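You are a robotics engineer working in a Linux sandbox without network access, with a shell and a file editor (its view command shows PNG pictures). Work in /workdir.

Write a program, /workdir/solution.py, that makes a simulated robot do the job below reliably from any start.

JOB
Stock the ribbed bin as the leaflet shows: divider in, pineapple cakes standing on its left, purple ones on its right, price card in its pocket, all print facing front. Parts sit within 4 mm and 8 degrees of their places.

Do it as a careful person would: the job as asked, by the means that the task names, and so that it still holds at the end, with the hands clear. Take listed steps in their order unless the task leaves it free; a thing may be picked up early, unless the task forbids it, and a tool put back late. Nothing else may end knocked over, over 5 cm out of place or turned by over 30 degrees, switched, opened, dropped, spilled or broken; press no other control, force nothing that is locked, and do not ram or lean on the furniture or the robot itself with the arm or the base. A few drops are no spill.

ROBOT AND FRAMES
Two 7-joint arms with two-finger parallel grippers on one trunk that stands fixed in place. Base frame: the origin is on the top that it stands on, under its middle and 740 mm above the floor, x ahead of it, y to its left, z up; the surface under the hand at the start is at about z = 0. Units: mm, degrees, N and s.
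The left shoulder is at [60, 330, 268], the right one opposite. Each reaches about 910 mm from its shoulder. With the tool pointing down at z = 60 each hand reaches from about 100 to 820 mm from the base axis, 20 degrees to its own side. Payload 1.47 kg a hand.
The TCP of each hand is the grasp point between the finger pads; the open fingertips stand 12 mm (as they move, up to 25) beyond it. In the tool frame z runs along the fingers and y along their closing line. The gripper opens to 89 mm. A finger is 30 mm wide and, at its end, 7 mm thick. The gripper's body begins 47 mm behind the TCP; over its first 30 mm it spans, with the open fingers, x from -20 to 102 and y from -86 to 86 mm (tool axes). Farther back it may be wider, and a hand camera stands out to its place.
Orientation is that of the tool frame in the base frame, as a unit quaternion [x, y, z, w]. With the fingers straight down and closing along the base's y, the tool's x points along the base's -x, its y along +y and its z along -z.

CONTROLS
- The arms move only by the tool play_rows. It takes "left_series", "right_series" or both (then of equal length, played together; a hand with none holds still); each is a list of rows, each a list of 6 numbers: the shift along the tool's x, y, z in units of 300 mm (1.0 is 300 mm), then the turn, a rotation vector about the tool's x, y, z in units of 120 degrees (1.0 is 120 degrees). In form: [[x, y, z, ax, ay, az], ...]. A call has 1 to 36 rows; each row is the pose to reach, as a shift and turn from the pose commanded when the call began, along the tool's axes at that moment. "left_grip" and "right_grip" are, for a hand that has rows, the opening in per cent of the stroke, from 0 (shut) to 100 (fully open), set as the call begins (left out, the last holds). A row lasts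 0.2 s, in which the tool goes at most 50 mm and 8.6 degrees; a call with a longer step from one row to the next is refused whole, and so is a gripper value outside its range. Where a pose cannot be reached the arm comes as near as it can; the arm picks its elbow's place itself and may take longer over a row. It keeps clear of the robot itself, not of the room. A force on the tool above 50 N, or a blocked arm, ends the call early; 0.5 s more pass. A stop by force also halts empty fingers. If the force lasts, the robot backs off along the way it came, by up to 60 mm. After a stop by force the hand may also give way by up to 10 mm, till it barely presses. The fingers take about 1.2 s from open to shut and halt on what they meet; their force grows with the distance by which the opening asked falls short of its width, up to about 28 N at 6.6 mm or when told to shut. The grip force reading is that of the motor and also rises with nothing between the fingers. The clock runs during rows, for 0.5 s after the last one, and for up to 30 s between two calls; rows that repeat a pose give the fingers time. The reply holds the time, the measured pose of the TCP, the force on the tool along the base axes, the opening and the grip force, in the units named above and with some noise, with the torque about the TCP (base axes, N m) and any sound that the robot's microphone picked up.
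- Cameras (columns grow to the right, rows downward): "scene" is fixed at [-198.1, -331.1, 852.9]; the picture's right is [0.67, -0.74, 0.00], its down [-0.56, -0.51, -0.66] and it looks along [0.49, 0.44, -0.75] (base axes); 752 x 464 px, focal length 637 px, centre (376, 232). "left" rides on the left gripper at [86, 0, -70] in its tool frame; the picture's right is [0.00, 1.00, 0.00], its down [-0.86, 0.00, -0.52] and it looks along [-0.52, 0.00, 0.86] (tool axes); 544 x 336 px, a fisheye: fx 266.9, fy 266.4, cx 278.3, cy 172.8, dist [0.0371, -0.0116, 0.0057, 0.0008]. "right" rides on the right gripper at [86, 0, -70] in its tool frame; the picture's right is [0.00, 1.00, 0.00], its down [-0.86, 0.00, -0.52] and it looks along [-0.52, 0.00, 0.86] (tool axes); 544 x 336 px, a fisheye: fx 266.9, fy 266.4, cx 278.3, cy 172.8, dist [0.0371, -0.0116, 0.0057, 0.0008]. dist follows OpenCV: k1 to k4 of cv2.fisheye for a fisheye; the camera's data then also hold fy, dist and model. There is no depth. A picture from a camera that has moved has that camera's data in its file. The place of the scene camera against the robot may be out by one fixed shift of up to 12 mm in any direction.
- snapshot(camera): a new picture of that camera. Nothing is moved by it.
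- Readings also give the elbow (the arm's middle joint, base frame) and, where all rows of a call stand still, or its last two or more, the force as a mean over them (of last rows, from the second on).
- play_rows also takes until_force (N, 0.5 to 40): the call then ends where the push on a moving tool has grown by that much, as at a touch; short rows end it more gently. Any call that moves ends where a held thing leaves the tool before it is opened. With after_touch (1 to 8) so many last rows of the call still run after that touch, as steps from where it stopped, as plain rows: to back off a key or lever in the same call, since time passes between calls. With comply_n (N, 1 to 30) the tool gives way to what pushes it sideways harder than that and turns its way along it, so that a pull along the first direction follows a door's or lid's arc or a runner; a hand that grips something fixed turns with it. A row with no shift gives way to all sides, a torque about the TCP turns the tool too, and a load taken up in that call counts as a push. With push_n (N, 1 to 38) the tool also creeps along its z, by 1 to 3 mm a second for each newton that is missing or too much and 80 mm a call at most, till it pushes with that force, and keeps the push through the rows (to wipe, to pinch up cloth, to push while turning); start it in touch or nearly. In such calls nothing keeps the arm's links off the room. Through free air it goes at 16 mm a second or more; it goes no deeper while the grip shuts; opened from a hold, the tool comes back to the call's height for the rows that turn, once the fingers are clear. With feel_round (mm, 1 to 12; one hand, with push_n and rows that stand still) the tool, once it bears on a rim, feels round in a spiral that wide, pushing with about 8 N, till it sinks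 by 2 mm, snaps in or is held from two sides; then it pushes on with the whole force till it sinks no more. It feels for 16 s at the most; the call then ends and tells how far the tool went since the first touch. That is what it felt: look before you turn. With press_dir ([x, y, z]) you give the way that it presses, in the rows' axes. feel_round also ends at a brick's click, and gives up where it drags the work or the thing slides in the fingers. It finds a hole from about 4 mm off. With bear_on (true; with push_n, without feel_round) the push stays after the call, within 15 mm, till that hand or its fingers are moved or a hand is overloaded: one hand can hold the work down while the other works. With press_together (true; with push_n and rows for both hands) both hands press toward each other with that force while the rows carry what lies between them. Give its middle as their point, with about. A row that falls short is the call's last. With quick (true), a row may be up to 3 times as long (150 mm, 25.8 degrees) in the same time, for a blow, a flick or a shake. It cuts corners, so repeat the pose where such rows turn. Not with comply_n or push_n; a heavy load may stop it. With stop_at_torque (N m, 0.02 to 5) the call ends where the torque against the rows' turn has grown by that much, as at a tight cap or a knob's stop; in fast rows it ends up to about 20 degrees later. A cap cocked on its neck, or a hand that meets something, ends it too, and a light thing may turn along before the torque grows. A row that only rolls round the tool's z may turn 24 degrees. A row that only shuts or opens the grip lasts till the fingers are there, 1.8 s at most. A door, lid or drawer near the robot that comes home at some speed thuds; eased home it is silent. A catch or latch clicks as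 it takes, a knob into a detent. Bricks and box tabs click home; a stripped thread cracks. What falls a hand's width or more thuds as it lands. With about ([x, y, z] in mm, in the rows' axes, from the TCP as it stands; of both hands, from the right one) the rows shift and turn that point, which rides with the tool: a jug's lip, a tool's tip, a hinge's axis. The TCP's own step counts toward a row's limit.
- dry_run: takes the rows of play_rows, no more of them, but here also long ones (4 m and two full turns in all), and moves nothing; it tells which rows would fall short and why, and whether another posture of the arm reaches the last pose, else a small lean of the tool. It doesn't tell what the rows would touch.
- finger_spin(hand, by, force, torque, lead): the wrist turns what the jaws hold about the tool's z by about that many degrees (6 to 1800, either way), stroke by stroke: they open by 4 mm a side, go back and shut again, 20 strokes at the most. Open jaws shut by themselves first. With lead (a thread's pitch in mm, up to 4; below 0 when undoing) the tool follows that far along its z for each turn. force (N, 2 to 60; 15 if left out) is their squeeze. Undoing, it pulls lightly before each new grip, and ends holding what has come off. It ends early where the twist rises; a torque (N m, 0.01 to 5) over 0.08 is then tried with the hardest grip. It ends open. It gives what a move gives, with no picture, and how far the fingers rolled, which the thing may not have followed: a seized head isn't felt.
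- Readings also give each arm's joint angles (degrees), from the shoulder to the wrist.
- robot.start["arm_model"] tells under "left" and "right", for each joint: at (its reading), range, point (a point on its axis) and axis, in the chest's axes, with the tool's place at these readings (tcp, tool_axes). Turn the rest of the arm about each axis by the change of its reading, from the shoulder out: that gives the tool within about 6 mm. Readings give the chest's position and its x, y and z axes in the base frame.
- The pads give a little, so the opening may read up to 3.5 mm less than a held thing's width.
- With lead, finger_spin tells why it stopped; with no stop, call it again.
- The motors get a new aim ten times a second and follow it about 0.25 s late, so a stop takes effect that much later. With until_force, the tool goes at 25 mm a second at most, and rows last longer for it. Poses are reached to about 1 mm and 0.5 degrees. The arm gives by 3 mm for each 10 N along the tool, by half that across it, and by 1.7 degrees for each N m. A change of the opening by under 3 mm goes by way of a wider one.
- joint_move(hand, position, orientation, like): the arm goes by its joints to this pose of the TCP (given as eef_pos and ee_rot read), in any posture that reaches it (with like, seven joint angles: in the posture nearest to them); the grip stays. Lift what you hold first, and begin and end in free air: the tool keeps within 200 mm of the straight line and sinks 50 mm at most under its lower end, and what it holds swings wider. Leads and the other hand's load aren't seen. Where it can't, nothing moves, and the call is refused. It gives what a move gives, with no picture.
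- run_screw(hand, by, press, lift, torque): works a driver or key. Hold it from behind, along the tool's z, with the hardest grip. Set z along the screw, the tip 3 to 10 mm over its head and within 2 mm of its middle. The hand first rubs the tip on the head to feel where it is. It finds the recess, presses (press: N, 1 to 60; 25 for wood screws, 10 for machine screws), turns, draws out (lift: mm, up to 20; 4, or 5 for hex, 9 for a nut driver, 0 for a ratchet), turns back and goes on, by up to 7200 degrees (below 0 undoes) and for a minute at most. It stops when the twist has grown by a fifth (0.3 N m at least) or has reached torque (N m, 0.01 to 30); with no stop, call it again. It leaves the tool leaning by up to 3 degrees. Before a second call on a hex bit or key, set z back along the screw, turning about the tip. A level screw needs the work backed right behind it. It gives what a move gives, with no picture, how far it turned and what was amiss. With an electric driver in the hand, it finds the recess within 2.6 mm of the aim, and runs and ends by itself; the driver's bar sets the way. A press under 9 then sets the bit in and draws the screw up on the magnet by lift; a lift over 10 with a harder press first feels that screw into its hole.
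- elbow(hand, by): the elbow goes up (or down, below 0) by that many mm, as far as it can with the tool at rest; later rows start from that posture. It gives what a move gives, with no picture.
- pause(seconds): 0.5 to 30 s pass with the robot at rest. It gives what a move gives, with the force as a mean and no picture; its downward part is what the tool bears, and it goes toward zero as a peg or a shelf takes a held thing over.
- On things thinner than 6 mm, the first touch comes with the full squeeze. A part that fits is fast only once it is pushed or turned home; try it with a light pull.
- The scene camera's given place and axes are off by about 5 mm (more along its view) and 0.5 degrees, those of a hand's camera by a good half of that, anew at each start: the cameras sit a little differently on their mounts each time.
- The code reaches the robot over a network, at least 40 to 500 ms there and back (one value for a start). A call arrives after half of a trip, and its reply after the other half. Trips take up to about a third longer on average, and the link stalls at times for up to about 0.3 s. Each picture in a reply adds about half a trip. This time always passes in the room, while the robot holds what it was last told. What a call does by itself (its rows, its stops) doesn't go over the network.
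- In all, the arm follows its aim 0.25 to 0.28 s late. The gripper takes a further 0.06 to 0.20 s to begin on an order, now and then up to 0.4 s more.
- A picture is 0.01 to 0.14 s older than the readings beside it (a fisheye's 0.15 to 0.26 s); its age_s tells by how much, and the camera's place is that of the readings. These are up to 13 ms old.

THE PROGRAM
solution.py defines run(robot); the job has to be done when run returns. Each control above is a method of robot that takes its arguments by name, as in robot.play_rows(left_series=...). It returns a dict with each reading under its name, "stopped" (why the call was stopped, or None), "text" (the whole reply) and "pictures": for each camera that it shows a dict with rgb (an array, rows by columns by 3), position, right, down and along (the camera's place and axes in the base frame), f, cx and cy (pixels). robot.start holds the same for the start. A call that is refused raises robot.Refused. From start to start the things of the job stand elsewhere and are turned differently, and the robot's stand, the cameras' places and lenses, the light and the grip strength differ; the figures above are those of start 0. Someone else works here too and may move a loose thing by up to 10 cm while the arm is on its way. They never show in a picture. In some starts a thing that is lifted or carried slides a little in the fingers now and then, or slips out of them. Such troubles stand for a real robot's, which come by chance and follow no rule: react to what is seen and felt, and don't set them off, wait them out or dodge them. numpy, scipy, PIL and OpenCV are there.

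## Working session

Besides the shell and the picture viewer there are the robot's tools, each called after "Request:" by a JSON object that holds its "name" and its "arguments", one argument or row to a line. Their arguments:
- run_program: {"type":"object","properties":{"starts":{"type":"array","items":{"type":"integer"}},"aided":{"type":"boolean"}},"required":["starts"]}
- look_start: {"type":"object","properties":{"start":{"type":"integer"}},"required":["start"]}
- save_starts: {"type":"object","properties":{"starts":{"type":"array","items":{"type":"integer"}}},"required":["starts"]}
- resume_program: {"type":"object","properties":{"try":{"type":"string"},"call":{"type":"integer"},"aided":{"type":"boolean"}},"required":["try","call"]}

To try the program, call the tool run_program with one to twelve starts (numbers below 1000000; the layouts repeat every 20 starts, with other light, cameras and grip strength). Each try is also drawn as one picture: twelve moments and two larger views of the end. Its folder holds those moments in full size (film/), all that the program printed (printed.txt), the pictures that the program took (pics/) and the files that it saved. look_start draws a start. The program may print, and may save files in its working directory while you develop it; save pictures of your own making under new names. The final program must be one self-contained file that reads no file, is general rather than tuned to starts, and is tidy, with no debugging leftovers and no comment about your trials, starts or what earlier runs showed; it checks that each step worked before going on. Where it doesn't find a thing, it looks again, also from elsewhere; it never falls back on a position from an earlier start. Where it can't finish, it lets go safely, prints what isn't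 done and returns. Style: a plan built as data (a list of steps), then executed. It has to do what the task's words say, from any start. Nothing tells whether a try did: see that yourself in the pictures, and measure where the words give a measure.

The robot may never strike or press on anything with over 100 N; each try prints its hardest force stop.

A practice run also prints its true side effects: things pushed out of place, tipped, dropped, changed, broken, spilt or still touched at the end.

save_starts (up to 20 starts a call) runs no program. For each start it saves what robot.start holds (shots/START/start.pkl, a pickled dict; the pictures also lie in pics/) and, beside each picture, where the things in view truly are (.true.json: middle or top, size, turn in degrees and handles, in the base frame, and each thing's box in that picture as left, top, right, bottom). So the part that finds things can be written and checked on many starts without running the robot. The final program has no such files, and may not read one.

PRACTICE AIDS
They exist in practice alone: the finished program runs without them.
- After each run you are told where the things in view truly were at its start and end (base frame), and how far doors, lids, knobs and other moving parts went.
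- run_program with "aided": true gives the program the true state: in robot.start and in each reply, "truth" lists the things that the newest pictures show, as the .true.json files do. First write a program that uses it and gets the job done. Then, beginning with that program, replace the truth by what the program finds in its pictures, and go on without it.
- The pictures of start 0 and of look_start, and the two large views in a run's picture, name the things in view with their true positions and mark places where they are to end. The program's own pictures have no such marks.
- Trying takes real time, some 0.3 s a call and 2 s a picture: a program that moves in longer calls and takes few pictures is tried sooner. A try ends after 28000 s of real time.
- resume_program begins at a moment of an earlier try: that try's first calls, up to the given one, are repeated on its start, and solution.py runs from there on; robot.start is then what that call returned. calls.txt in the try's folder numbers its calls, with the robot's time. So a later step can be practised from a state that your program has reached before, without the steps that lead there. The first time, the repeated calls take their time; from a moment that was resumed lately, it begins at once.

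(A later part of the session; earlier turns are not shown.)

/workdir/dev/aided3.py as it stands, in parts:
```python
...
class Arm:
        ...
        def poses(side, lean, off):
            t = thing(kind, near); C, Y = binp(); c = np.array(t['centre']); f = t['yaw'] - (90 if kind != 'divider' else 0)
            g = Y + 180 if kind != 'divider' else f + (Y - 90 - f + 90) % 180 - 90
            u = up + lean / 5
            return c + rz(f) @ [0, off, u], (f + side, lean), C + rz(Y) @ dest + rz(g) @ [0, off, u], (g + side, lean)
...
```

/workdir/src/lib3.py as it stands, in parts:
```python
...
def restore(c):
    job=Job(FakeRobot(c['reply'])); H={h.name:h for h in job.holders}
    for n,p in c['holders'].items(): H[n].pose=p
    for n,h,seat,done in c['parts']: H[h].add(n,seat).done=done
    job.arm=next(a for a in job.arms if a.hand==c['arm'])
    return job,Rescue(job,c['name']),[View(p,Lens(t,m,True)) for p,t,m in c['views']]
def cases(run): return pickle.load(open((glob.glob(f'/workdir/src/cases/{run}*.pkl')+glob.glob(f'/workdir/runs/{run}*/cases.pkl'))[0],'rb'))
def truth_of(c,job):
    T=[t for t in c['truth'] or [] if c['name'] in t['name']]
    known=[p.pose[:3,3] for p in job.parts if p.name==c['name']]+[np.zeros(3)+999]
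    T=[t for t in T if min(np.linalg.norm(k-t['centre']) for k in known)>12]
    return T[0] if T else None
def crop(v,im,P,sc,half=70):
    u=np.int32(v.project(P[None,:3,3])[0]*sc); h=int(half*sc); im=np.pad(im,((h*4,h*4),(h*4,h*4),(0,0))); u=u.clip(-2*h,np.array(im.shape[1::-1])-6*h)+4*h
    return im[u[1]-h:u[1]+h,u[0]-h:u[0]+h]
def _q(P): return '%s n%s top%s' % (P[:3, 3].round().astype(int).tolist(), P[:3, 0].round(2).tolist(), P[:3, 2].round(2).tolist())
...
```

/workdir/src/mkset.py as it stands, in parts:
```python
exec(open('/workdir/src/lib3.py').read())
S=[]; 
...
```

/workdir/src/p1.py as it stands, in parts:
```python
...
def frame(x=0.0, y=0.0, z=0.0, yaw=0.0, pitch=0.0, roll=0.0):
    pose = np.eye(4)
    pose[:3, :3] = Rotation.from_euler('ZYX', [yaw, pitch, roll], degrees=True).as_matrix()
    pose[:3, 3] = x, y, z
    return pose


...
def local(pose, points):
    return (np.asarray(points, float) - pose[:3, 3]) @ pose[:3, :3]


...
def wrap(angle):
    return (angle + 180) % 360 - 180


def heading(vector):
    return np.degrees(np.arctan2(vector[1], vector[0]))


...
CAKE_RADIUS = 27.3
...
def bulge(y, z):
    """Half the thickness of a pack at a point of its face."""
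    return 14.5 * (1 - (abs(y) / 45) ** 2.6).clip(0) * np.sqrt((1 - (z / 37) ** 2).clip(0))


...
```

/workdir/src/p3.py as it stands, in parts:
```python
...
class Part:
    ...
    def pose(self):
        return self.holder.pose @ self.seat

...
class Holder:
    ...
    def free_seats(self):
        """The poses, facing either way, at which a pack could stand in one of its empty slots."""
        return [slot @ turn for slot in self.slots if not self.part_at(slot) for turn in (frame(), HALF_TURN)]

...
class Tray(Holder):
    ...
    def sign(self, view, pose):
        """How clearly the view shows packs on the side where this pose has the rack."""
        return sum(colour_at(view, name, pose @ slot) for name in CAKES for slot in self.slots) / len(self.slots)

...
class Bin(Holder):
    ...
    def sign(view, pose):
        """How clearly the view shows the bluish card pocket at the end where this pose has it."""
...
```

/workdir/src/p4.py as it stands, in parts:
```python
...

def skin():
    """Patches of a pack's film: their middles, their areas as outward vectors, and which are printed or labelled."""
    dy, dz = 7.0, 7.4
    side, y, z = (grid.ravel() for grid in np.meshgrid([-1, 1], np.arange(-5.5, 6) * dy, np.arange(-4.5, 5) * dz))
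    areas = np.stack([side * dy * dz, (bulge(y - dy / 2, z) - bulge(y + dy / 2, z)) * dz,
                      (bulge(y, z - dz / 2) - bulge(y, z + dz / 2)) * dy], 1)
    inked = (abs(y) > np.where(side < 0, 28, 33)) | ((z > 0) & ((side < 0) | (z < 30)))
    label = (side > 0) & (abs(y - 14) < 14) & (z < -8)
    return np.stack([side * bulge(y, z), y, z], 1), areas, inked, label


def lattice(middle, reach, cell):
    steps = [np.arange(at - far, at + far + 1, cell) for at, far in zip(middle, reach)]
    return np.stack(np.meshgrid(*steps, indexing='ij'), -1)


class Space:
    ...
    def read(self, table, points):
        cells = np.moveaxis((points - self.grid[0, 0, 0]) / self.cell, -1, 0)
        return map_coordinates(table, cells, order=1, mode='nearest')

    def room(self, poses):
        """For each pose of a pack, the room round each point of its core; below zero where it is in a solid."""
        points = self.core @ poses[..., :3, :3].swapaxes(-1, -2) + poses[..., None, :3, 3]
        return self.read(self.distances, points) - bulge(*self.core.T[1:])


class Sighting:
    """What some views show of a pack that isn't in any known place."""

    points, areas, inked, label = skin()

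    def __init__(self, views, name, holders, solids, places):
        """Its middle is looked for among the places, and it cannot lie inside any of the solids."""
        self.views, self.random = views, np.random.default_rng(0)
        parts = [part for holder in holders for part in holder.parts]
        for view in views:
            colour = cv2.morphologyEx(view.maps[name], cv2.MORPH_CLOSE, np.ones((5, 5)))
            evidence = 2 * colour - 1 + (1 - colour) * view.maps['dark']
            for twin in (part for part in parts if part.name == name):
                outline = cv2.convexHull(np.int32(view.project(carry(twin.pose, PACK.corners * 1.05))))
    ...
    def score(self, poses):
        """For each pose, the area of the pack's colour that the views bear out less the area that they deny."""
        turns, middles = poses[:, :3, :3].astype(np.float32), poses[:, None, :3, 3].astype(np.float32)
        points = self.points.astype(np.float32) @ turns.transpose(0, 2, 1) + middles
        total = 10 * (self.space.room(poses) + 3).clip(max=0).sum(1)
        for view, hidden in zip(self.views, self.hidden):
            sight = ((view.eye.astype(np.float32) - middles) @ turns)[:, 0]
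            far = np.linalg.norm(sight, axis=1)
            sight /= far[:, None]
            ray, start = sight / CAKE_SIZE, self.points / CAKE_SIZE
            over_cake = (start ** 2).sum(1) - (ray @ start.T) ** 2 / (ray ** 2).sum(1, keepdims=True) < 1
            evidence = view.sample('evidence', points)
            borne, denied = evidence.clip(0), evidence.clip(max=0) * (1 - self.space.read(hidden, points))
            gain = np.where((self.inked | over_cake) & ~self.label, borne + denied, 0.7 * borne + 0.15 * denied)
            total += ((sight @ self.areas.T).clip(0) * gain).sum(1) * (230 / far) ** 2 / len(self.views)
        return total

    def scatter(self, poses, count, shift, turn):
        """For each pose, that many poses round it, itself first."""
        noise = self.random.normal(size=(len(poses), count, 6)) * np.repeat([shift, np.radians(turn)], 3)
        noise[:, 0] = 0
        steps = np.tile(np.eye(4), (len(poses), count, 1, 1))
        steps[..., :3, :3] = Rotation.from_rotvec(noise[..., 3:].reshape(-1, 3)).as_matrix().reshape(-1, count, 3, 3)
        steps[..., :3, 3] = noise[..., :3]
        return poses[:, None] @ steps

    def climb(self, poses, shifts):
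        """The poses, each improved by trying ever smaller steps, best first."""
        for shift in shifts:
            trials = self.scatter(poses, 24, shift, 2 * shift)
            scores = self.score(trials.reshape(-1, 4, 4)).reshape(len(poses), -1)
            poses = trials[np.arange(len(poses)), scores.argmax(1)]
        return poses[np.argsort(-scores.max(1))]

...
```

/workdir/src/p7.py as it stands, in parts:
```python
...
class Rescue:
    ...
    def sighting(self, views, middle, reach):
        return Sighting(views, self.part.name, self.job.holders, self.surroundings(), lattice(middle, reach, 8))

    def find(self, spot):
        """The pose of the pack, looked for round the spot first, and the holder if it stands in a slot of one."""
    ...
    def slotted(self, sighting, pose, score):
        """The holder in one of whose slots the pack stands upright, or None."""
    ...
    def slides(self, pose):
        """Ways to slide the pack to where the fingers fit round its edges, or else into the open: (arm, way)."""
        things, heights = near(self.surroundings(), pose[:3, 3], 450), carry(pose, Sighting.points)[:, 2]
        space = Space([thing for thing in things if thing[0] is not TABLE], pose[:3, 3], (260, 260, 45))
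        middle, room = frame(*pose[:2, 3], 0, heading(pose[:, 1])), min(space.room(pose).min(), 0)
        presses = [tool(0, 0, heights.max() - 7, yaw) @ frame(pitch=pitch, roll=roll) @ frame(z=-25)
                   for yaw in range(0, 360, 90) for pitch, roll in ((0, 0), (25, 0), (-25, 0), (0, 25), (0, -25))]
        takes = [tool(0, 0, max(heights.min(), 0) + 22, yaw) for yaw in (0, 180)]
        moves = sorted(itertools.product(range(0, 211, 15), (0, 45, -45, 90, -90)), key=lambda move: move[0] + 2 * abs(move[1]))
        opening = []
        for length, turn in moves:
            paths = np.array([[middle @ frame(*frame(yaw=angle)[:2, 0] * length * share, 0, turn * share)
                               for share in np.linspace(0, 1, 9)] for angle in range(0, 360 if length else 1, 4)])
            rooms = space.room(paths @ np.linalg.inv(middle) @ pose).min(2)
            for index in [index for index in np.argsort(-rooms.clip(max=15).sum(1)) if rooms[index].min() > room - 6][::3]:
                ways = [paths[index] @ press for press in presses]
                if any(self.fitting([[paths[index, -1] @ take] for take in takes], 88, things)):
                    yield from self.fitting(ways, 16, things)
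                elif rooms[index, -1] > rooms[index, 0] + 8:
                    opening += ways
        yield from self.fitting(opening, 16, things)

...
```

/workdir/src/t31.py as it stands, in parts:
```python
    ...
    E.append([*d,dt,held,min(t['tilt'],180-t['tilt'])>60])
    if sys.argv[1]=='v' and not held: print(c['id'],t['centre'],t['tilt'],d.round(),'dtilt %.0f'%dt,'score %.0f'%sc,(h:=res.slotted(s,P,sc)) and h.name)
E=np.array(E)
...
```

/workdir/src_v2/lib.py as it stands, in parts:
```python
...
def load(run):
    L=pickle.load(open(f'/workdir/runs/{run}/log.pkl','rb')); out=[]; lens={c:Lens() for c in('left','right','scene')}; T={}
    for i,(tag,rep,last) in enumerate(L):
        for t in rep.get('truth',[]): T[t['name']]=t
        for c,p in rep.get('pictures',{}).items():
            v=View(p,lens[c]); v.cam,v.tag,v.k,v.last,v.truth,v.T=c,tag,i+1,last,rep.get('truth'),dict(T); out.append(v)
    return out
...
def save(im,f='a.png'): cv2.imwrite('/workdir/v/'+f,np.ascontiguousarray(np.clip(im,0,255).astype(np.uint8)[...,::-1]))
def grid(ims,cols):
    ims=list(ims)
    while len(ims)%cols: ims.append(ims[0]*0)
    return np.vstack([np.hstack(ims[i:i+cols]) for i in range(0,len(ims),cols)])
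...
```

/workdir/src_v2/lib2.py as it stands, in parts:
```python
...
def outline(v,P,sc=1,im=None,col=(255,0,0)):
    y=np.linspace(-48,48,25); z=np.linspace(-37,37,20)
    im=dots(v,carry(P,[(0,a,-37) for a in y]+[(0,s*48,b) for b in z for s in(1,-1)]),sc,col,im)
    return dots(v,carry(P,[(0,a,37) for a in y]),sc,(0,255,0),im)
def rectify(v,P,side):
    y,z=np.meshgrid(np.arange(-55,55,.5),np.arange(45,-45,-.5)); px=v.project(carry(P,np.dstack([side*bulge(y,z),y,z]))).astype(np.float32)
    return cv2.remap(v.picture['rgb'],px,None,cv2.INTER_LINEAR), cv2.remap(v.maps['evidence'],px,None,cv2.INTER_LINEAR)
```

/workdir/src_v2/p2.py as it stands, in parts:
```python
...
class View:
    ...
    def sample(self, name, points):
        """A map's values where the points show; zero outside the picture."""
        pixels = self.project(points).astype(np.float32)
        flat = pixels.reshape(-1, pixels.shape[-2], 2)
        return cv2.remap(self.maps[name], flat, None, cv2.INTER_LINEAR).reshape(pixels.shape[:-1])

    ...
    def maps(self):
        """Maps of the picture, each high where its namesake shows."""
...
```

View /workdir/v/a.png

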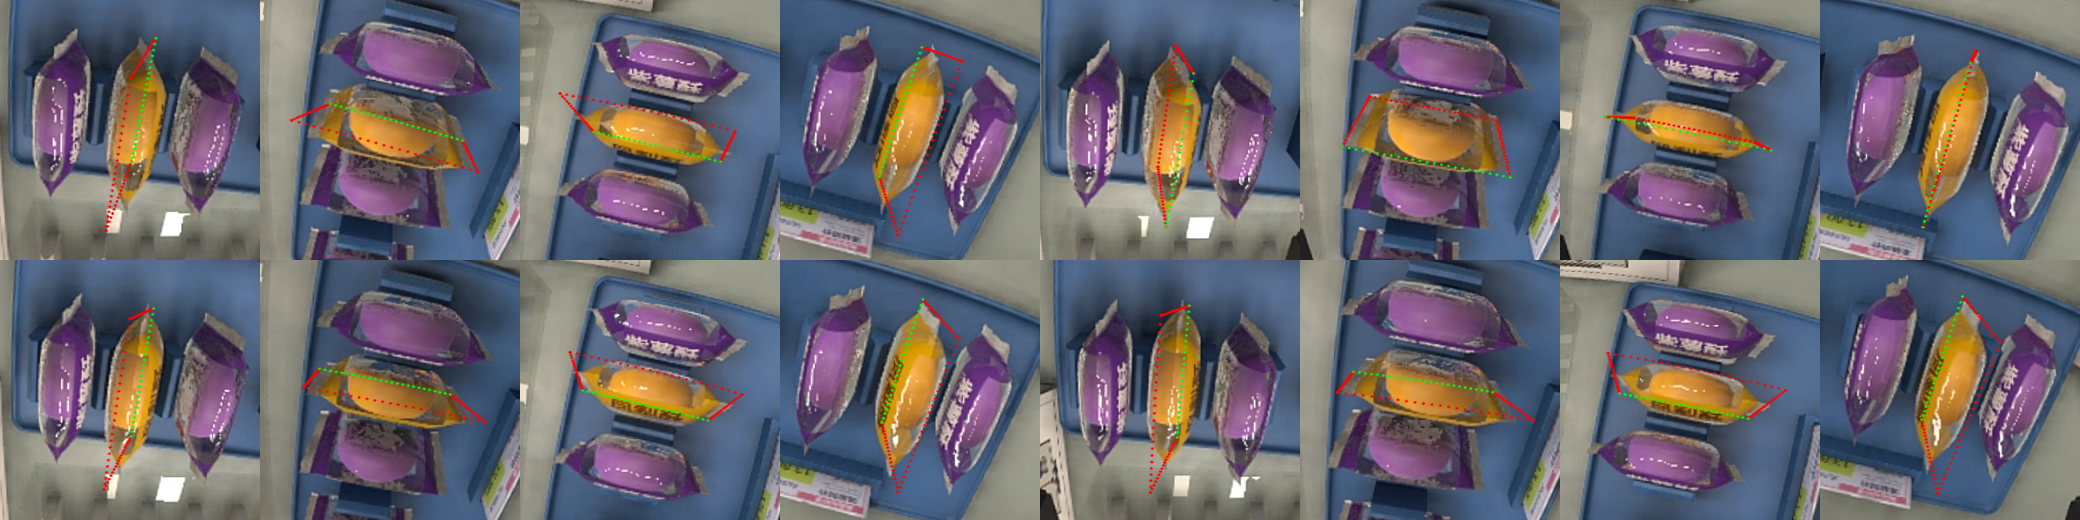

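```bash
cd /workdir/src; cat mkset.py; ls cases; cat > t32.py <<'E'
exec(open('/workdir/src/lib3.py').read())
for run,i in [a.split(':') for a in sys.argv[1:]]:
    c=cases(run)[int(i)]; job,res,V=restore(c); s=res.sighting(V,*c['args'][:2]); P,sc=s.find(); t=truth_of(c,job)
    print(run,i,_q(P),'score %.0f'%sc,t and (t['centre'],t['yaw'],t['tilt']))
    seats=[h.pose@seat@frame(y=y) for h in job.holders for seat in h.free_seats() for y in range(-10,11,2)]
    seats=np.array([x for x in seats if np.linalg.norm(x[:3,3]-t['centre'])<20])
    S=s.score(seats); b=seats[np.argsort(-S)[:4]]; print('   seats',S.max().round(),_q(b[0]))
    Q=s.climb(b,np.geomspace(2,.4,12)); print('   climbed',s.score(Q[:1]).round(),_q(Q[0]))
E
python t32.py 023_start513:0 023_start513:1 023_start513:2 023_start513:3 023_start513:4 022_start413:5
```

```text
exec(open('/workdir/src/lib3.py').read())
S=[]; 
for f in sorted(glob.glob('/workdir/src/cases/*.pkl')+glob.glob('/workdir/runs/*/cases.pkl')):
    run=re.search(r'\d\d\d_start\d+',f)[0]; seen=[]
    for i,c in enumerate(pickle.load(open(f,'rb'))):
        job,res,V=restore(c); t=truth_of(c,job)
        if not t or np.linalg.norm(np.array(t['centre'][:2])-c['args'][0][:2])>70: continue
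        tb=[x for x in c['truth'] if 'ribbed' in x['name']]
        if tb and np.linalg.norm((job.bin.pose@frame(-8.5))[:2,3]-tb[0]['centre'][:2])>5: continue
        key=np.r_[t['centre'],t['tilt'],t['yaw']]
        if any(np.linalg.norm(key-k)<15 for k in seen): continue
        seen.append(key); c['t']=t; c['id']=f'{run}:{i}'; c['truth']=None; S.append(c)
pickle.dump(S,open('/workdir/src/set.pkl','wb')); print(len(S))
021_start410.pkl
021_start411.pkl
021_start412.pkl
021_start413.pkl
023_start513.pkl
023_start513 0 [429, -243, 61] n[0.98, -0.04, -0.19] top[-0.19, -0.13, -0.97] score 1121 ([428.0, -245.0, 45.0], -91.0, 93)
   seats 779.0 [428, -246, 45] n[1.0, 0.0, 0.0] top[0.0, 0.0, 1.0]
   climbed [1099.] [426, -245, 46] n[1.0, -0.0, 0.06] top[-0.06, 0.02, 1.0]
023_start513 1 [426, -245, 47] n[-1.0, 0.0, -0.05] top[-0.05, 0.01, 1.0] score 1152 ([428.0, -245.0, 45.0], -90.0, 94)
   seats 761.0 [428, -245, 45] n[-1.0, -0.0, 0.0] top[0.0, 0.0, 1.0]
   climbed [1150.] [425, -245, 47] n[-1.0, -0.0, -0.04] top[-0.04, 0.0, 1.0]
023_start513 2 [432, -244, 56] n[0.97, 0.0, -0.23] top[-0.23, 0.05, -0.97] score 1286 ([430.0, -244.0, 45.0], -90.0, 84)
   seats 886.0 [428, -244, 45] n[-1.0, -0.0, 0.0] top[0.0, 0.0, 1.0]
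   climbed [1155.] [430, -244, 46] n[1.0, 0.0, -0.08] top[0.08, -0.03, 1.0]
023_start513 3 [431, -251, 55] n[0.99, 0.02, -0.15] top[-0.15, 0.05, -0.99] score 1026 ([430.0, -250.0, 45.0], -90.0, 84)
   seats 712.0 [427, -245, 45] n[-1.0, -0.0, 0.0] top[0.0, 0.0, 1.0]
   climbed [933.] [428, -250, 47] n[0.99, 0.06, -0.13] top[0.14, -0.06, 0.99]
023_start513 4 [432, -250, 57] n[0.98, 0.01, -0.21] top[-0.21, 0.06, -0.98] score 1291 ([430.0, -250.0, 45.0], -90.0, 84)
   seats 918.0 [428, -251, 45] n[-1.0, -0.0, 0.0] top[0.0, 0.0, 1.0]
   climbed [1167.] [429, -251, 46] n[1.0, 0.01, -0.08] top[0.08, 0.04, 1.0]
022_start413 5 [284, 219, 56] n[-1.0, -0.02, -0.07] top[0.07, 0.02, -1.0] score 924 ([289.0, 219.0, 45.0], -92.0, 94)
   seats 584.0 [290, 218, 45] n[1.0, -0.04, 0.0] top[0.0, 0.0, 1.0]
   climbed [900.] [286, 218, 46] n[-1.0, 0.06, 0.03] top[0.03, -0.0, 1.0]
```

```bash
cd /workdir/src; cat lib2.py; cat > t33.py <<'E'
exec(open('/workdir/src/lib3.py').read())
ims=[]
for run,i in [a.split(':') for a in sys.argv[1:]]:
    c=cases(run)[int(i)]; job,res,V=restore(c); s=res.sighting(V,*c['args'][:2]); P,sc=s.find(); t=truth_of(c,job); T=frame(*t['centre'])
    print(run,i,_q(P),t['centre'],t['tilt'])
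    for v in (V+V)[:4]: ims.append(crop(v,cv2.resize(v.rgb.astype(np.uint8),None,fx=2,fy=2),T,2,80))
    for v in (V+V)[:4]: ims.append(crop(v,cv2.resize(np.dstack([(v.maps['evidence']*127+127).astype(np.uint8)]*3),None,fx=2,fy=2),T,2,80))
save(grid(ims,4))
E
python t33.py 023_start513:2 022_start413:5
```

```text
import pickle,glob,time,sys,re,ast
for f in sorted(glob.glob('/workdir/src/p[1-9].py')): exec(open(f).read())
exec('def '+'def '.join(open('/workdir/src/lib.py').read().split('\ndef ',2)[2].replace('\ndef ','\n\0').split('\0')).split('RUNS=')[0])
def log(run): return pickle.load(open(glob.glob(f'/workdir/runs/{run}*/log.pkl')[0],'rb'))
def views(run):
    L=log(run); txt=open(glob.glob(f'/workdir/runs/{run}*/printed.txt')[0]).read(); lens={c:Lens() for c in('left','right','scene')}; out=[]; T={}; last=None
    cals=[]
    for l in txt.split('\n'):
        if l.strip().startswith('cal '): cals.append(ast.literal_eval(l[l.rindex('['):]))
        elif l.strip().startswith('stock') and cals:
            c='right' if not lens['right'].known else 'left'
            if not lens[c].known: lens[c].mount,lens[c].known=cals[-1],True
            cals=[]
    for k,(name,tag,kw,r) in enumerate(L):
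        if 'left_eef_pos' in r: last=r
        for t in r.get('truth',[]): T[t['name']]=t
        if name=='snapshot':
            c=kw['camera']; v=View(r['pictures'][c],lens[c]); v.cam,v.tag,v.k,v.last,v.truth,v.T=c,tag,k,last,r.get('truth'),dict(T); out.append(v)
    return out
def sheet(V,cols=3,sc=1):
    ims=[]
    for v in V:
        im=cv2.resize(v.picture['rgb'],(int(544*sc),int(336*sc))); cv2.putText(im,'%d %s'%(v.k,v.tag),(3,12),0,.45,(255,0,0)); ims.append(im)
    save(grid(ims,cols))
def tilt(P): return np.degrees(np.arccos(np.clip(P[2,2],-1,1)))
def outline(v,P,sc=1,im=None,col=(255,0,0)):
    y=np.linspace(-48,48,25); z=np.linspace(-37,37,20)
    im=dots(v,carry(P,[(0,a,-37) for a in y]+[(0,s*48,b) for b in z for s in(1,-1)]),sc,col,im)
    return dots(v,carry(P,[(0,a,37) for a in y]),sc,(0,255,0),im)
def rectify(v,P,side):
    y,z=np.meshgrid(np.arange(-55,55,.5),np.arange(45,-45,-.5)); px=v.project(carry(P,np.dstack([side*bulge(y,z),y,z]))).astype(np.float32)
    return cv2.remap(v.picture['rgb'],px,None,cv2.INTER_LINEAR), cv2.remap(v.maps['evidence'],px,None,cv2.INTER_LINEAR)
023_start513 2 [432, -244, 56] n[0.97, 0.0, -0.23] top[-0.23, 0.05, -0.97] [430.0, -244.0, 45.0] 84
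022_start413 5 [284, 219, 56] n[-1.0, -0.02, -0.07] top[0.07, 0.02, -1.0] [289.0, 219.0, 45.0] 94
```

View /workdir/v/a.png

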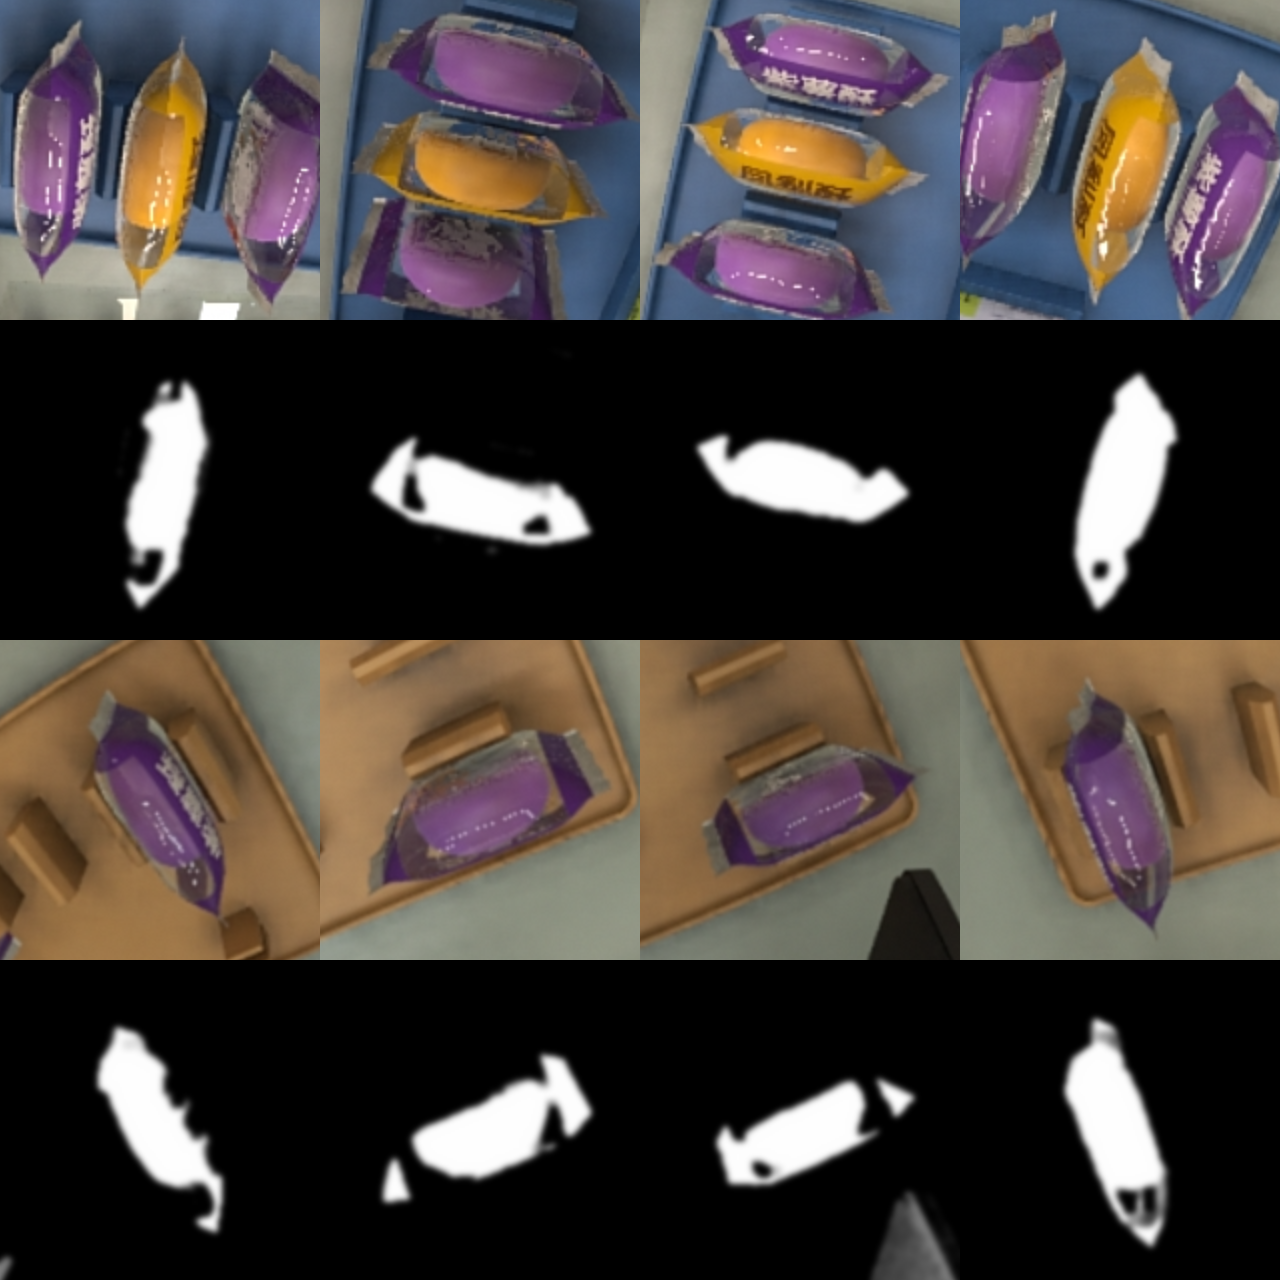

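```bash
cd /workdir/src; python mkset.py; cat > t34.py <<'E'
exec(open('/workdir/src/lib3.py').read())
ims=[]
for c in pickle.load(open('/workdir/src/set.pkl','rb')):
    if c['t']['centre'][2]<200 and min(c['t']['tilt'],180-c['t']['tilt'])>25: continue
    job,res,V=restore(c); s=res.sighting(V,*c['args'][:2]); P,sc=s.find()
    for v in V:
        e=local(P,v.eye); e/=np.linalg.norm(e)
        if abs(e[0])>.88:
            im,ev=rectify(v,P,np.sign(e[0])); im=cv2.resize(im,None,fx=1.3,fy=1.3); cv2.putText(im,'%s %s'%('F' if e[0]<0 else 'B',e.round(1)),(3,12),0,.45,(255,0,0)); ims.append((e[0],im))
ims=[i for _,i in sorted(ims,key=lambda e:e[0])]; print(len(ims))
k=np.linspace(0,len(ims)-1,min(len(ims),24)).astype(int)
save(grid([ims[i] for i in k],6))
E
python t34.py
```

```text
36
19
```

View /workdir/v/a.png

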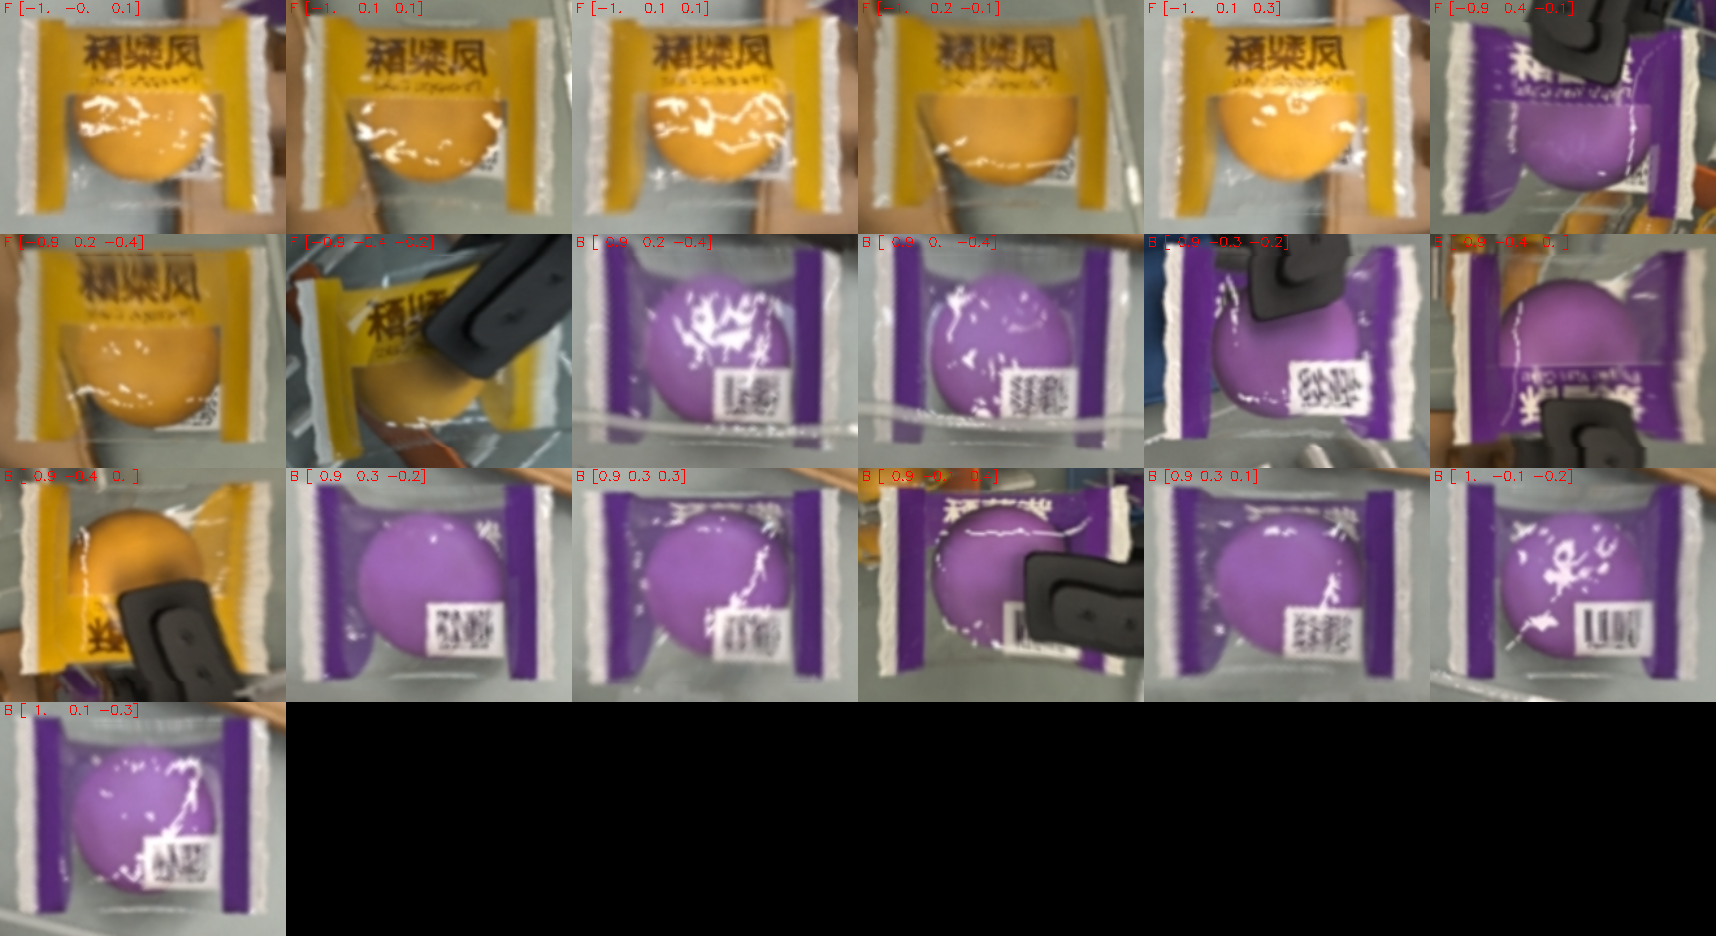

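```bash
cd /workdir/src; cp -r /workdir/src /tmp/src_bak 2>/dev/null; mkdir -p /workdir/src_v3; cp p?.py /workdir/src_v3/; python - <<'E'
s=open('p4.py').read()
a=s.index('def skin():'); b=s.index('def lattice')
s=s[:a]+'''def opaque_points():
    """Points close together on the cake and on the parts of the film that aren't clear, and which of them are coloured."""
    angle, along = (grid.ravel() for grid in np.meshgrid(np.linspace(0, 2 * np.pi, 200), np.linspace(-1, 1, 90)))
    x, y, z = np.cos(angle) * bulge(48 * along, 0), 48 * along, np.sin(angle) * 37
    white = (abs(y) > 41.5) | ((x > 0) & (abs(y - 14) < 14) & (abs(z + 18) < 10))
    inked = (abs(y) > 30.5) | ((x < 0) & (abs(z - 20.5) < 13.5))
    radius = CAKE_RADIUS * np.cos(along * np.pi / 2) ** 0.7
    cake = np.stack([13 * np.sin(along * np.pi / 2), radius * np.cos(angle), radius * np.sin(angle)], 1)
    film = np.stack([x, y, z], 1)
    points = np.concatenate([film[white], film[inked & ~white], cake])
    return points, np.arange(len(points)) >= white.sum()


@cache
def appearance(count=500, cell=2.0):
    """Patches of a pack's colour, directions all round it, and the area of each patch that shows from each direction."""
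    points, coloured = opaque_points()
    _, patch_of, sizes = np.unique(np.round(points[coloured] / 8), axis=0, return_inverse=True, return_counts=True)
    patches = np.stack([np.bincount(patch_of.ravel(), axis) / sizes for axis in points[coloured].T], 1)
    labels = np.r_[np.zeros((~coloured).sum(), int), patch_of.ravel() + 1]
    axes = [frame(yaw=137.5 * k, pitch=np.degrees(np.arccos(height)))[:3, :3] for k, height in enumerate(np.linspace(-1, 1, count))]
    areas = []
    for turn in axes:
        seen = points @ turn
        order, screen = np.argsort(seen[:, 2]), np.zeros((70, 70), int)
        screen[tuple(np.int32(seen[order, :2] / cell + 35).T)] = labels[order]
        areas.append(np.bincount(screen.ravel(), minlength=len(patches) + 1)[1:] * cell ** 2)
    return np.float32(patches), np.float32(axes)[:, :, 2], np.float32(areas)


'''+s[b:]
s=s.replace("""    points, areas, inked, label = skin()

""","")
a=s.index("        turns, middles = poses"); b=s.index("    def scatter")
s=s[:a]+'''        patches, directions, areas = appearance()
        turns, middles = np.float32(poses[:, :3, :3]), np.float32(poses[:, None, :3, 3])
        points = patches @ turns.transpose(0, 2, 1) + middles
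        total = 10 * (self.space.room(poses) + 2).clip(max=0).sum(1) - 0 * poses[:, 2, 3]
        for view, hidden in zip(self.views, self.hidden):
            sight = ((np.float32(view.eye) - middles) @ turns)[:, 0]
            blend = np.exp(150 * (sight / np.linalg.norm(sight, axis=1, keepdims=True) @ directions.T - 1).clip(-0.2))
            shown = blend @ areas / blend.sum(1, keepdims=True) * 230 ** 2 / ((points - np.float32(view.eye)) ** 2).sum(2)
            evidence = view.sample('evidence', points)
            gain = evidence.clip(0) + evidence.clip(max=0) * (1 - self.space.read(hidden, points))
            total += (shown * gain).sum(1) / len(self.views)
        return total

'''+s[b:]
s=s.replace("- bulge(*self.core.T[1:])","- np.minimum(bulge(*self.core.T[1:]), 37 - abs(self.core[:, 2]))")
open('p4.py','w').write(s)
E
sed -i 's/carry(pose, Sighting.points)/carry(pose, opaque_points()[0])/' p7.py
cat > t31.py <<'E'
exec(open('/workdir/src/lib3.py').read())
src=open('/workdir/src/p4.py').read()
for a in sys.argv[2:]:
    x,y=a.split('=>'); assert x in src,x; src=src.replace(x,y)
exec(src)
E=[]; t0=time.time(); out={}
for c in pickle.load(open('/workdir/src/set.pkl','rb')):
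    job,res,V=restore(c); s=res.sighting(V,*c['args'][:2]); P,sc=s.find(); t=c['t']; out[c['id']]=P
    tl=np.degrees(np.arccos(-P[2,0])); d=P[:3,3]-t['centre']; dt=tl-t['tilt']; held=t['centre'][2]>200
    dy=wrap(heading(-P[:,1])-t['yaw']) if abs(P[2,1])<.8 else 0
    flip=abs(dy)>90 or abs(dt)>30
    E.append([*d,dt*(not flip),dy*(not flip),held,min(t['tilt'],180-t['tilt'])>60,flip])
    if sys.argv[1]=='v' or flip: print(c['id'],t['centre'],t['tilt'],d.round(),'dtilt %.0f dyaw %.0f top %.1f'%(dt,dy,P[2,2]),'score %.0f'%sc,'' if held else (h:=res.slotted(s,P,sc)) and h.name,'FLIP'*int(flip))
E=np.array(E); pickle.dump(out,open('/tmp/poses.pkl','wb'))
for n,m in (('held',E[:,5]>0),('lying',(E[:,5]==0)&(E[:,6]==0)),('edge-on',(E[:,5]==0)&(E[:,6]>0))):
    print(sys.argv[2:] and '',n,m.sum(),'mean z',E[m,2].mean().round(1),'rms',np.sqrt((E[m,:5]**2).mean(0)).round(1),'max',abs(E[m,:5]).max(0).round(),'flips',E[m,7].sum())
print('%.0f s'%(time.time()-t0))
E
python t31.py v
```

```text
Traceback (most recent call last):
  File "/workdir/src/t31.py", line 8, in <module>
    job,res,V=restore(c); s=res.sighting(V,*c['args'][:2]); P,sc=s.find(); t=c['t']; out[c['id']]=P
                                                                 ~~~~~~^^
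  File "<string>", line 123, in find
  File "<string>", line 90, in score
  File "<string>", line 21, in appearance
  File "<string>", line 8, in opaque_points
  File "<string>", line 180, in bulge
AttributeError: 'float' object has no attribute 'clip'
```

```bash
cd /workdir/src; sed -i 's|return 14.5 \* (1 - (abs(y) / 45) \*\* 2.6).clip(0) \* np.sqrt((1 - (z / 37) \*\* 2).clip(0))|return 14.5 * np.maximum(1 - (abs(y) / 45) ** 2.6, 0) * np.sqrt(np.maximum(1 - (z / 37) ** 2, 0))|' p1.py; python t31.py v
```

```text
022_start410:0 [330.0, 39.0, 52.0] 62 [ 0. -1.  1.] dtilt 1 dyaw -0 top 0.9 score 3428 None 
022_start410:2 [275.0, 272.0, 22.0] 18 [-0. -0. -1.] dtilt 3 dyaw 0 top 0.0 score 3753 None 
022_start410:3 [307.0, 10.0, 263.0] 61 [-1.  2. -0.] dtilt -0 dyaw -1 top 0.9 score 3321  
022_start410:4 [250.0, -96.0, 48.0] 114 [-0. -1. -2.] dtilt -45 dyaw -178 top 0.9 score 2600 None FLIP
022_start410:5 [244.0, -94.0, 49.0] 93 [-1. -1. -0.] dtilt 0 dyaw -1 top 1.0 score 2207 None 
022_start410:6 [322.0, 14.0, 255.0] 161 [ 2.  2. -0.] dtilt 3 dyaw 2 top 0.3 score 2782  
022_start410:7 [288.0, 244.0, 15.0] 180 [ 0. -1. -0.] dtilt -5 dyaw 1 top -0.1 score 2036 None 
022_start410:9 [268.0, 241.0, 15.0] 180 [-0. -2. -2.] dtilt -1 dyaw 0 top -0.0 score 2667 None 
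022_start411:0 [314.0, 122.0, 51.0] 78 [0. 2. 7.] dtilt -5 dyaw -91 top 0.9 score 1629 None FLIP
022_start412:0 [336.0, 329.0, 45.0] 94 [ 0. -0.  1.] dtilt 2 dyaw 0 top 1.0 score 2046 brown tray 
022_start412:1 [311.0, 265.0, 34.0] 146 [-0. -1. -2.] dtilt -3 dyaw 2 top 0.5 score 2886 None 
022_start413:0 [409.0, 128.0, 45.0] 72 [-0. -0.  1.] dtilt -0 dyaw 0 top 0.9 score 2811 None 
022_start413:1 [323.0, -7.0, 257.0] 21 [-0.  0.  2.] dtilt 0 dyaw -0 top 0.4 score 4073  
022_start413:3 [324.0, 118.0, 20.0] 11 [ 1. -0. -2.] dtilt -1 dyaw -1 top -0.2 score 4000 None 
022_start413:4 [293.0, -13.0, 265.0] 70 [-2. -1.  0.] dtilt -3 dyaw 1 top 0.9 score 3048  
022_start413:5 [289.0, 219.0, 45.0] 94 [-3. -0. -0.] dtilt -5 dyaw -0 top 1.0 score 1606 None 
022_start413:6 [320.0, -21.0, 252.0] 21 [-0. -1.  0.] dtilt 1 dyaw -1 top 0.4 score 4084  
022_start413:7 [386.0, -210.0, 48.0] 90 [-2.  1.  2.] dtilt -4 dyaw -1 top 1.0 score 1854 None 
022_start413:8 [321.0, 18.0, 252.0] 23 [2. 2. 1.] dtilt 1 dyaw 1 top 0.4 score 4217  
022_start413:9 [425.0, -224.0, 55.0] 102 [-5. -5.  4.] dtilt -18 dyaw 86 top 1.0 score 1397 None 
022_start413:10 [322.0, 12.0, 256.0] 161 [-1.  0.  0.] dtilt 2 dyaw -0 top -0.0 score 4134  
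022_start413:11 [337.0, -101.0, 52.0] 64 [-0.  0.  1.] dtilt 2 dyaw -0 top 0.9 score 2037 None 
023_start513:0 [428.0, -245.0, 45.0] 93 [-2.  1.  0.] dtilt -3 dyaw 0 top 1.0 score 1825 None 
023_start513:6 [445.0, -250.0, 45.0] 90 [-6. -0.  6.] dtilt -11 dyaw 0 top 1.0 score 1271 None 
023_start515:0 [247.0, -42.0, 45.0] 90 [-0. -1. -0.] dtilt 1 dyaw -1 top 1.0 score 1840 blue tray 
023_start516:0 [379.0, 384.0, 45.0] 90 [-0. -0.  3.] dtilt 2 dyaw -1 top 1.0 score 2119 brown tray 
023_start519:0 [379.0, -242.0, 45.0] 90 [-2.  1.  0.] dtilt -5 dyaw -1 top 1.0 score 1644 blue tray 
021_start410:0 [258.0, -66.0, 25.0] 27 [-0. -1. -1.] dtilt 4 dyaw 1 top 0.5 score 3599 None 
021_start411:0 [309.0, 115.0, 105.0] 88 [-1.  1. -1.] dtilt -1 dyaw -2 top 0.7 score 3110 None 
021_start411:1 [320.0, -11.0, 256.0] 20 [ 0. -1.  1.] dtilt -1 dyaw -0 top 0.2 score 4091  
021_start411:2 [286.0, 273.0, 45.0] 93 [-0. -0.  3.] dtilt 2 dyaw 1 top 1.0 score 2203 brown tray 
021_start412:0 [303.0, 250.0, 25.0] 152 [ 0. -0. -1.] dtilt -1 dyaw -1 top 0.5 score 2434 None 
021_start413:0 [370.0, 5.0, 54.0] 73 [ 0. -6. -8.] dtilt 7 dyaw 112 top 1.0 score 1751 None FLIP
021_start413:2 [366.0, 4.0, 51.0] 78 [ 3. -7. 13.] dtilt -1 dyaw -94 top -0.9 score 1585 None FLIP
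023_start513:0 [428.0, -245.0, 45.0] 93 [-2.  1.  0.] dtilt -3 dyaw 0 top 1.0 score 1825 None 
023_start513:6 [445.0, -250.0, 45.0] 90 [-6. -0.  6.] dtilt -11 dyaw 0 top 1.0 score 1271 None 
[] held 8 mean z 0.6 rms [1.5 1.3 0.9 1.9 0.9] max [2. 2. 2. 3. 2.] flips 0.0
[] lying 7 mean z -1.1 rms [0.3 0.9 1.3 2.8 0.9] max [1. 2. 2. 5. 2.] flips 0.0
[] edge-on 21 mean z 1.8 rms [ 2.4  2.3  4.4  5.6 18.9] max [ 6.  7. 13. 18. 86.] flips 4.0
170 s
```

```bash
cd /workdir/src; rm cases/023_start513.pkl; python mkset.py; python t30.py 022_start411:0 021_start413:0 022_start413:9 022_start410:4
```

```text
34
022_start411 0 91 [314, 124, 58] n[0.95, 0.14, -0.29] top[0.24, 0.29, 0.93] score 1629 ([314.0, 122.0, 51.0], 14.0, 78, [1.0, 101.0])
021_start413 0 130 [370, -1, 46] n[0.98, 0.13, -0.17] top[0.18, -0.06, 0.98] score 1751 ([370.0, 5.0, 54.0], 165.0, 73, [1.0, 108.0])
022_start413 9 518 [420, -229, 59] n[-0.99, 0.07, -0.1] top[-0.1, -0.02, 0.99] score 1397 ([425.0, -224.0, 55.0], 0.0, 102, [5.0, 105.0])
022_start410 4 355 [250, -97, 46] n[0.58, -0.74, -0.35] top[0.11, -0.36, 0.93] score 2600 ([250.0, -96.0, 48.0], 33.0, 114, [3.0, 94.0])
```

View /workdir/v/a.png

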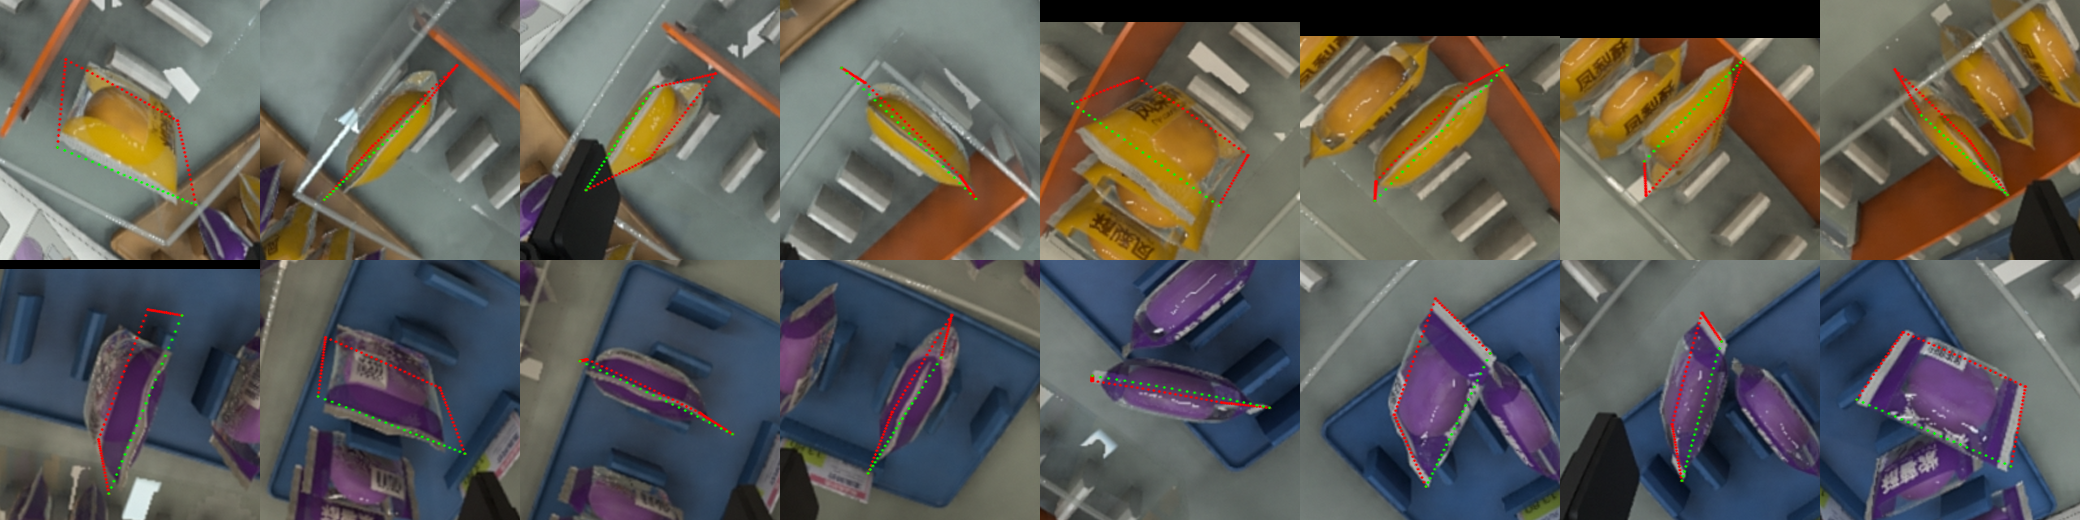

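```bash
cd /workdir/src; cat > t35.py <<'E'
exec(open('/workdir/src/lib3.py').read())
src=open('/workdir/src/p4.py').read()
for a in sys.argv[1:]:
    x,y=a.split('=>'); assert x in src,x; src=src.replace(x,y)
exec(src); ims=[]
for run,i in [a.split(':') for a in '022_start411:0 021_start413:0 022_start413:9 021_start413:2'.split()]:
    c=cases(run)[int(i)]; job,res,V=restore(c); s=res.sighting(V,*c['args'][:2]); P,sc=s.find(); t=truth_of(c,job)
    print(run,i,_q(P),'score %.0f'%sc,'pen %.0f'%(10*(s.space.room(P)+2).clip(max=0).sum()),t and (t['centre'],t['yaw'],t['tilt']))
    B=frame(*t['centre']); B[:3,:3]=P[:3,:3]
    Q=s.climb(np.array([B@frame(yaw=a,roll=r) for a in (0,180) for r in (90,-90)]*3),np.geomspace(3,.4,16)); print('   climbed',s.score(Q[:1]).round(),_q(Q[0]),'pen %.0f'%(10*(s.space.room(Q[0])+2).clip(max=0).sum()))
    ims+=[crop(v,outline(v,Q[0],1.3),Q[0],1.3,100) for v in (V+V)[:4]]
    ims+=[crop(v,cv2.resize(np.dstack([(v.maps['evidence']*127+127).astype(np.uint8)]*3),None,fx=1.3,fy=1.3),Q[0],1.3,100) for v in (V+V)[:4]]
save(grid(ims,8))
E
python t35.py
```

```text
022_start411 0 [314, 124, 58] n[0.95, 0.14, -0.29] top[0.24, 0.29, 0.93] score 1629 pen 0 ([314.0, 122.0, 51.0], 14.0, 78)
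   climbed [1560.] [315, 123, 58] n[0.96, 0.2, -0.2] top[-0.2, 0.98, 0.04] pen 0
021_start413 0 [370, -1, 46] n[0.98, 0.13, -0.17] top[0.18, -0.06, 0.98] score 1751 pen -7 ([370.0, 5.0, 54.0], 165.0, 73)
   climbed [1746.] [371, -1, 53] n[0.98, 0.09, -0.2] top[-0.06, 0.98, 0.18] pen -1
022_start413 9 [420, -229, 59] n[-0.99, 0.07, -0.1] top[-0.1, -0.02, 0.99] score 1397 pen -1 ([425.0, -224.0, 55.0], 0.0, 102)
   climbed [1250.] [422, -224, 59] n[1.0, -0.02, 0.06] top[-0.02, -1.0, 0.02] pen 0
021_start413 2 [369, -3, 64] n[0.97, 0.1, -0.22] top[-0.24, 0.37, -0.9] score 1585 pen -31 ([366.0, 4.0, 51.0], -175.0, 78)
   climbed [1374.] [367, 1, 60] n[0.98, 0.02, -0.22] top[0.02, 0.99, 0.16] pen 0
```

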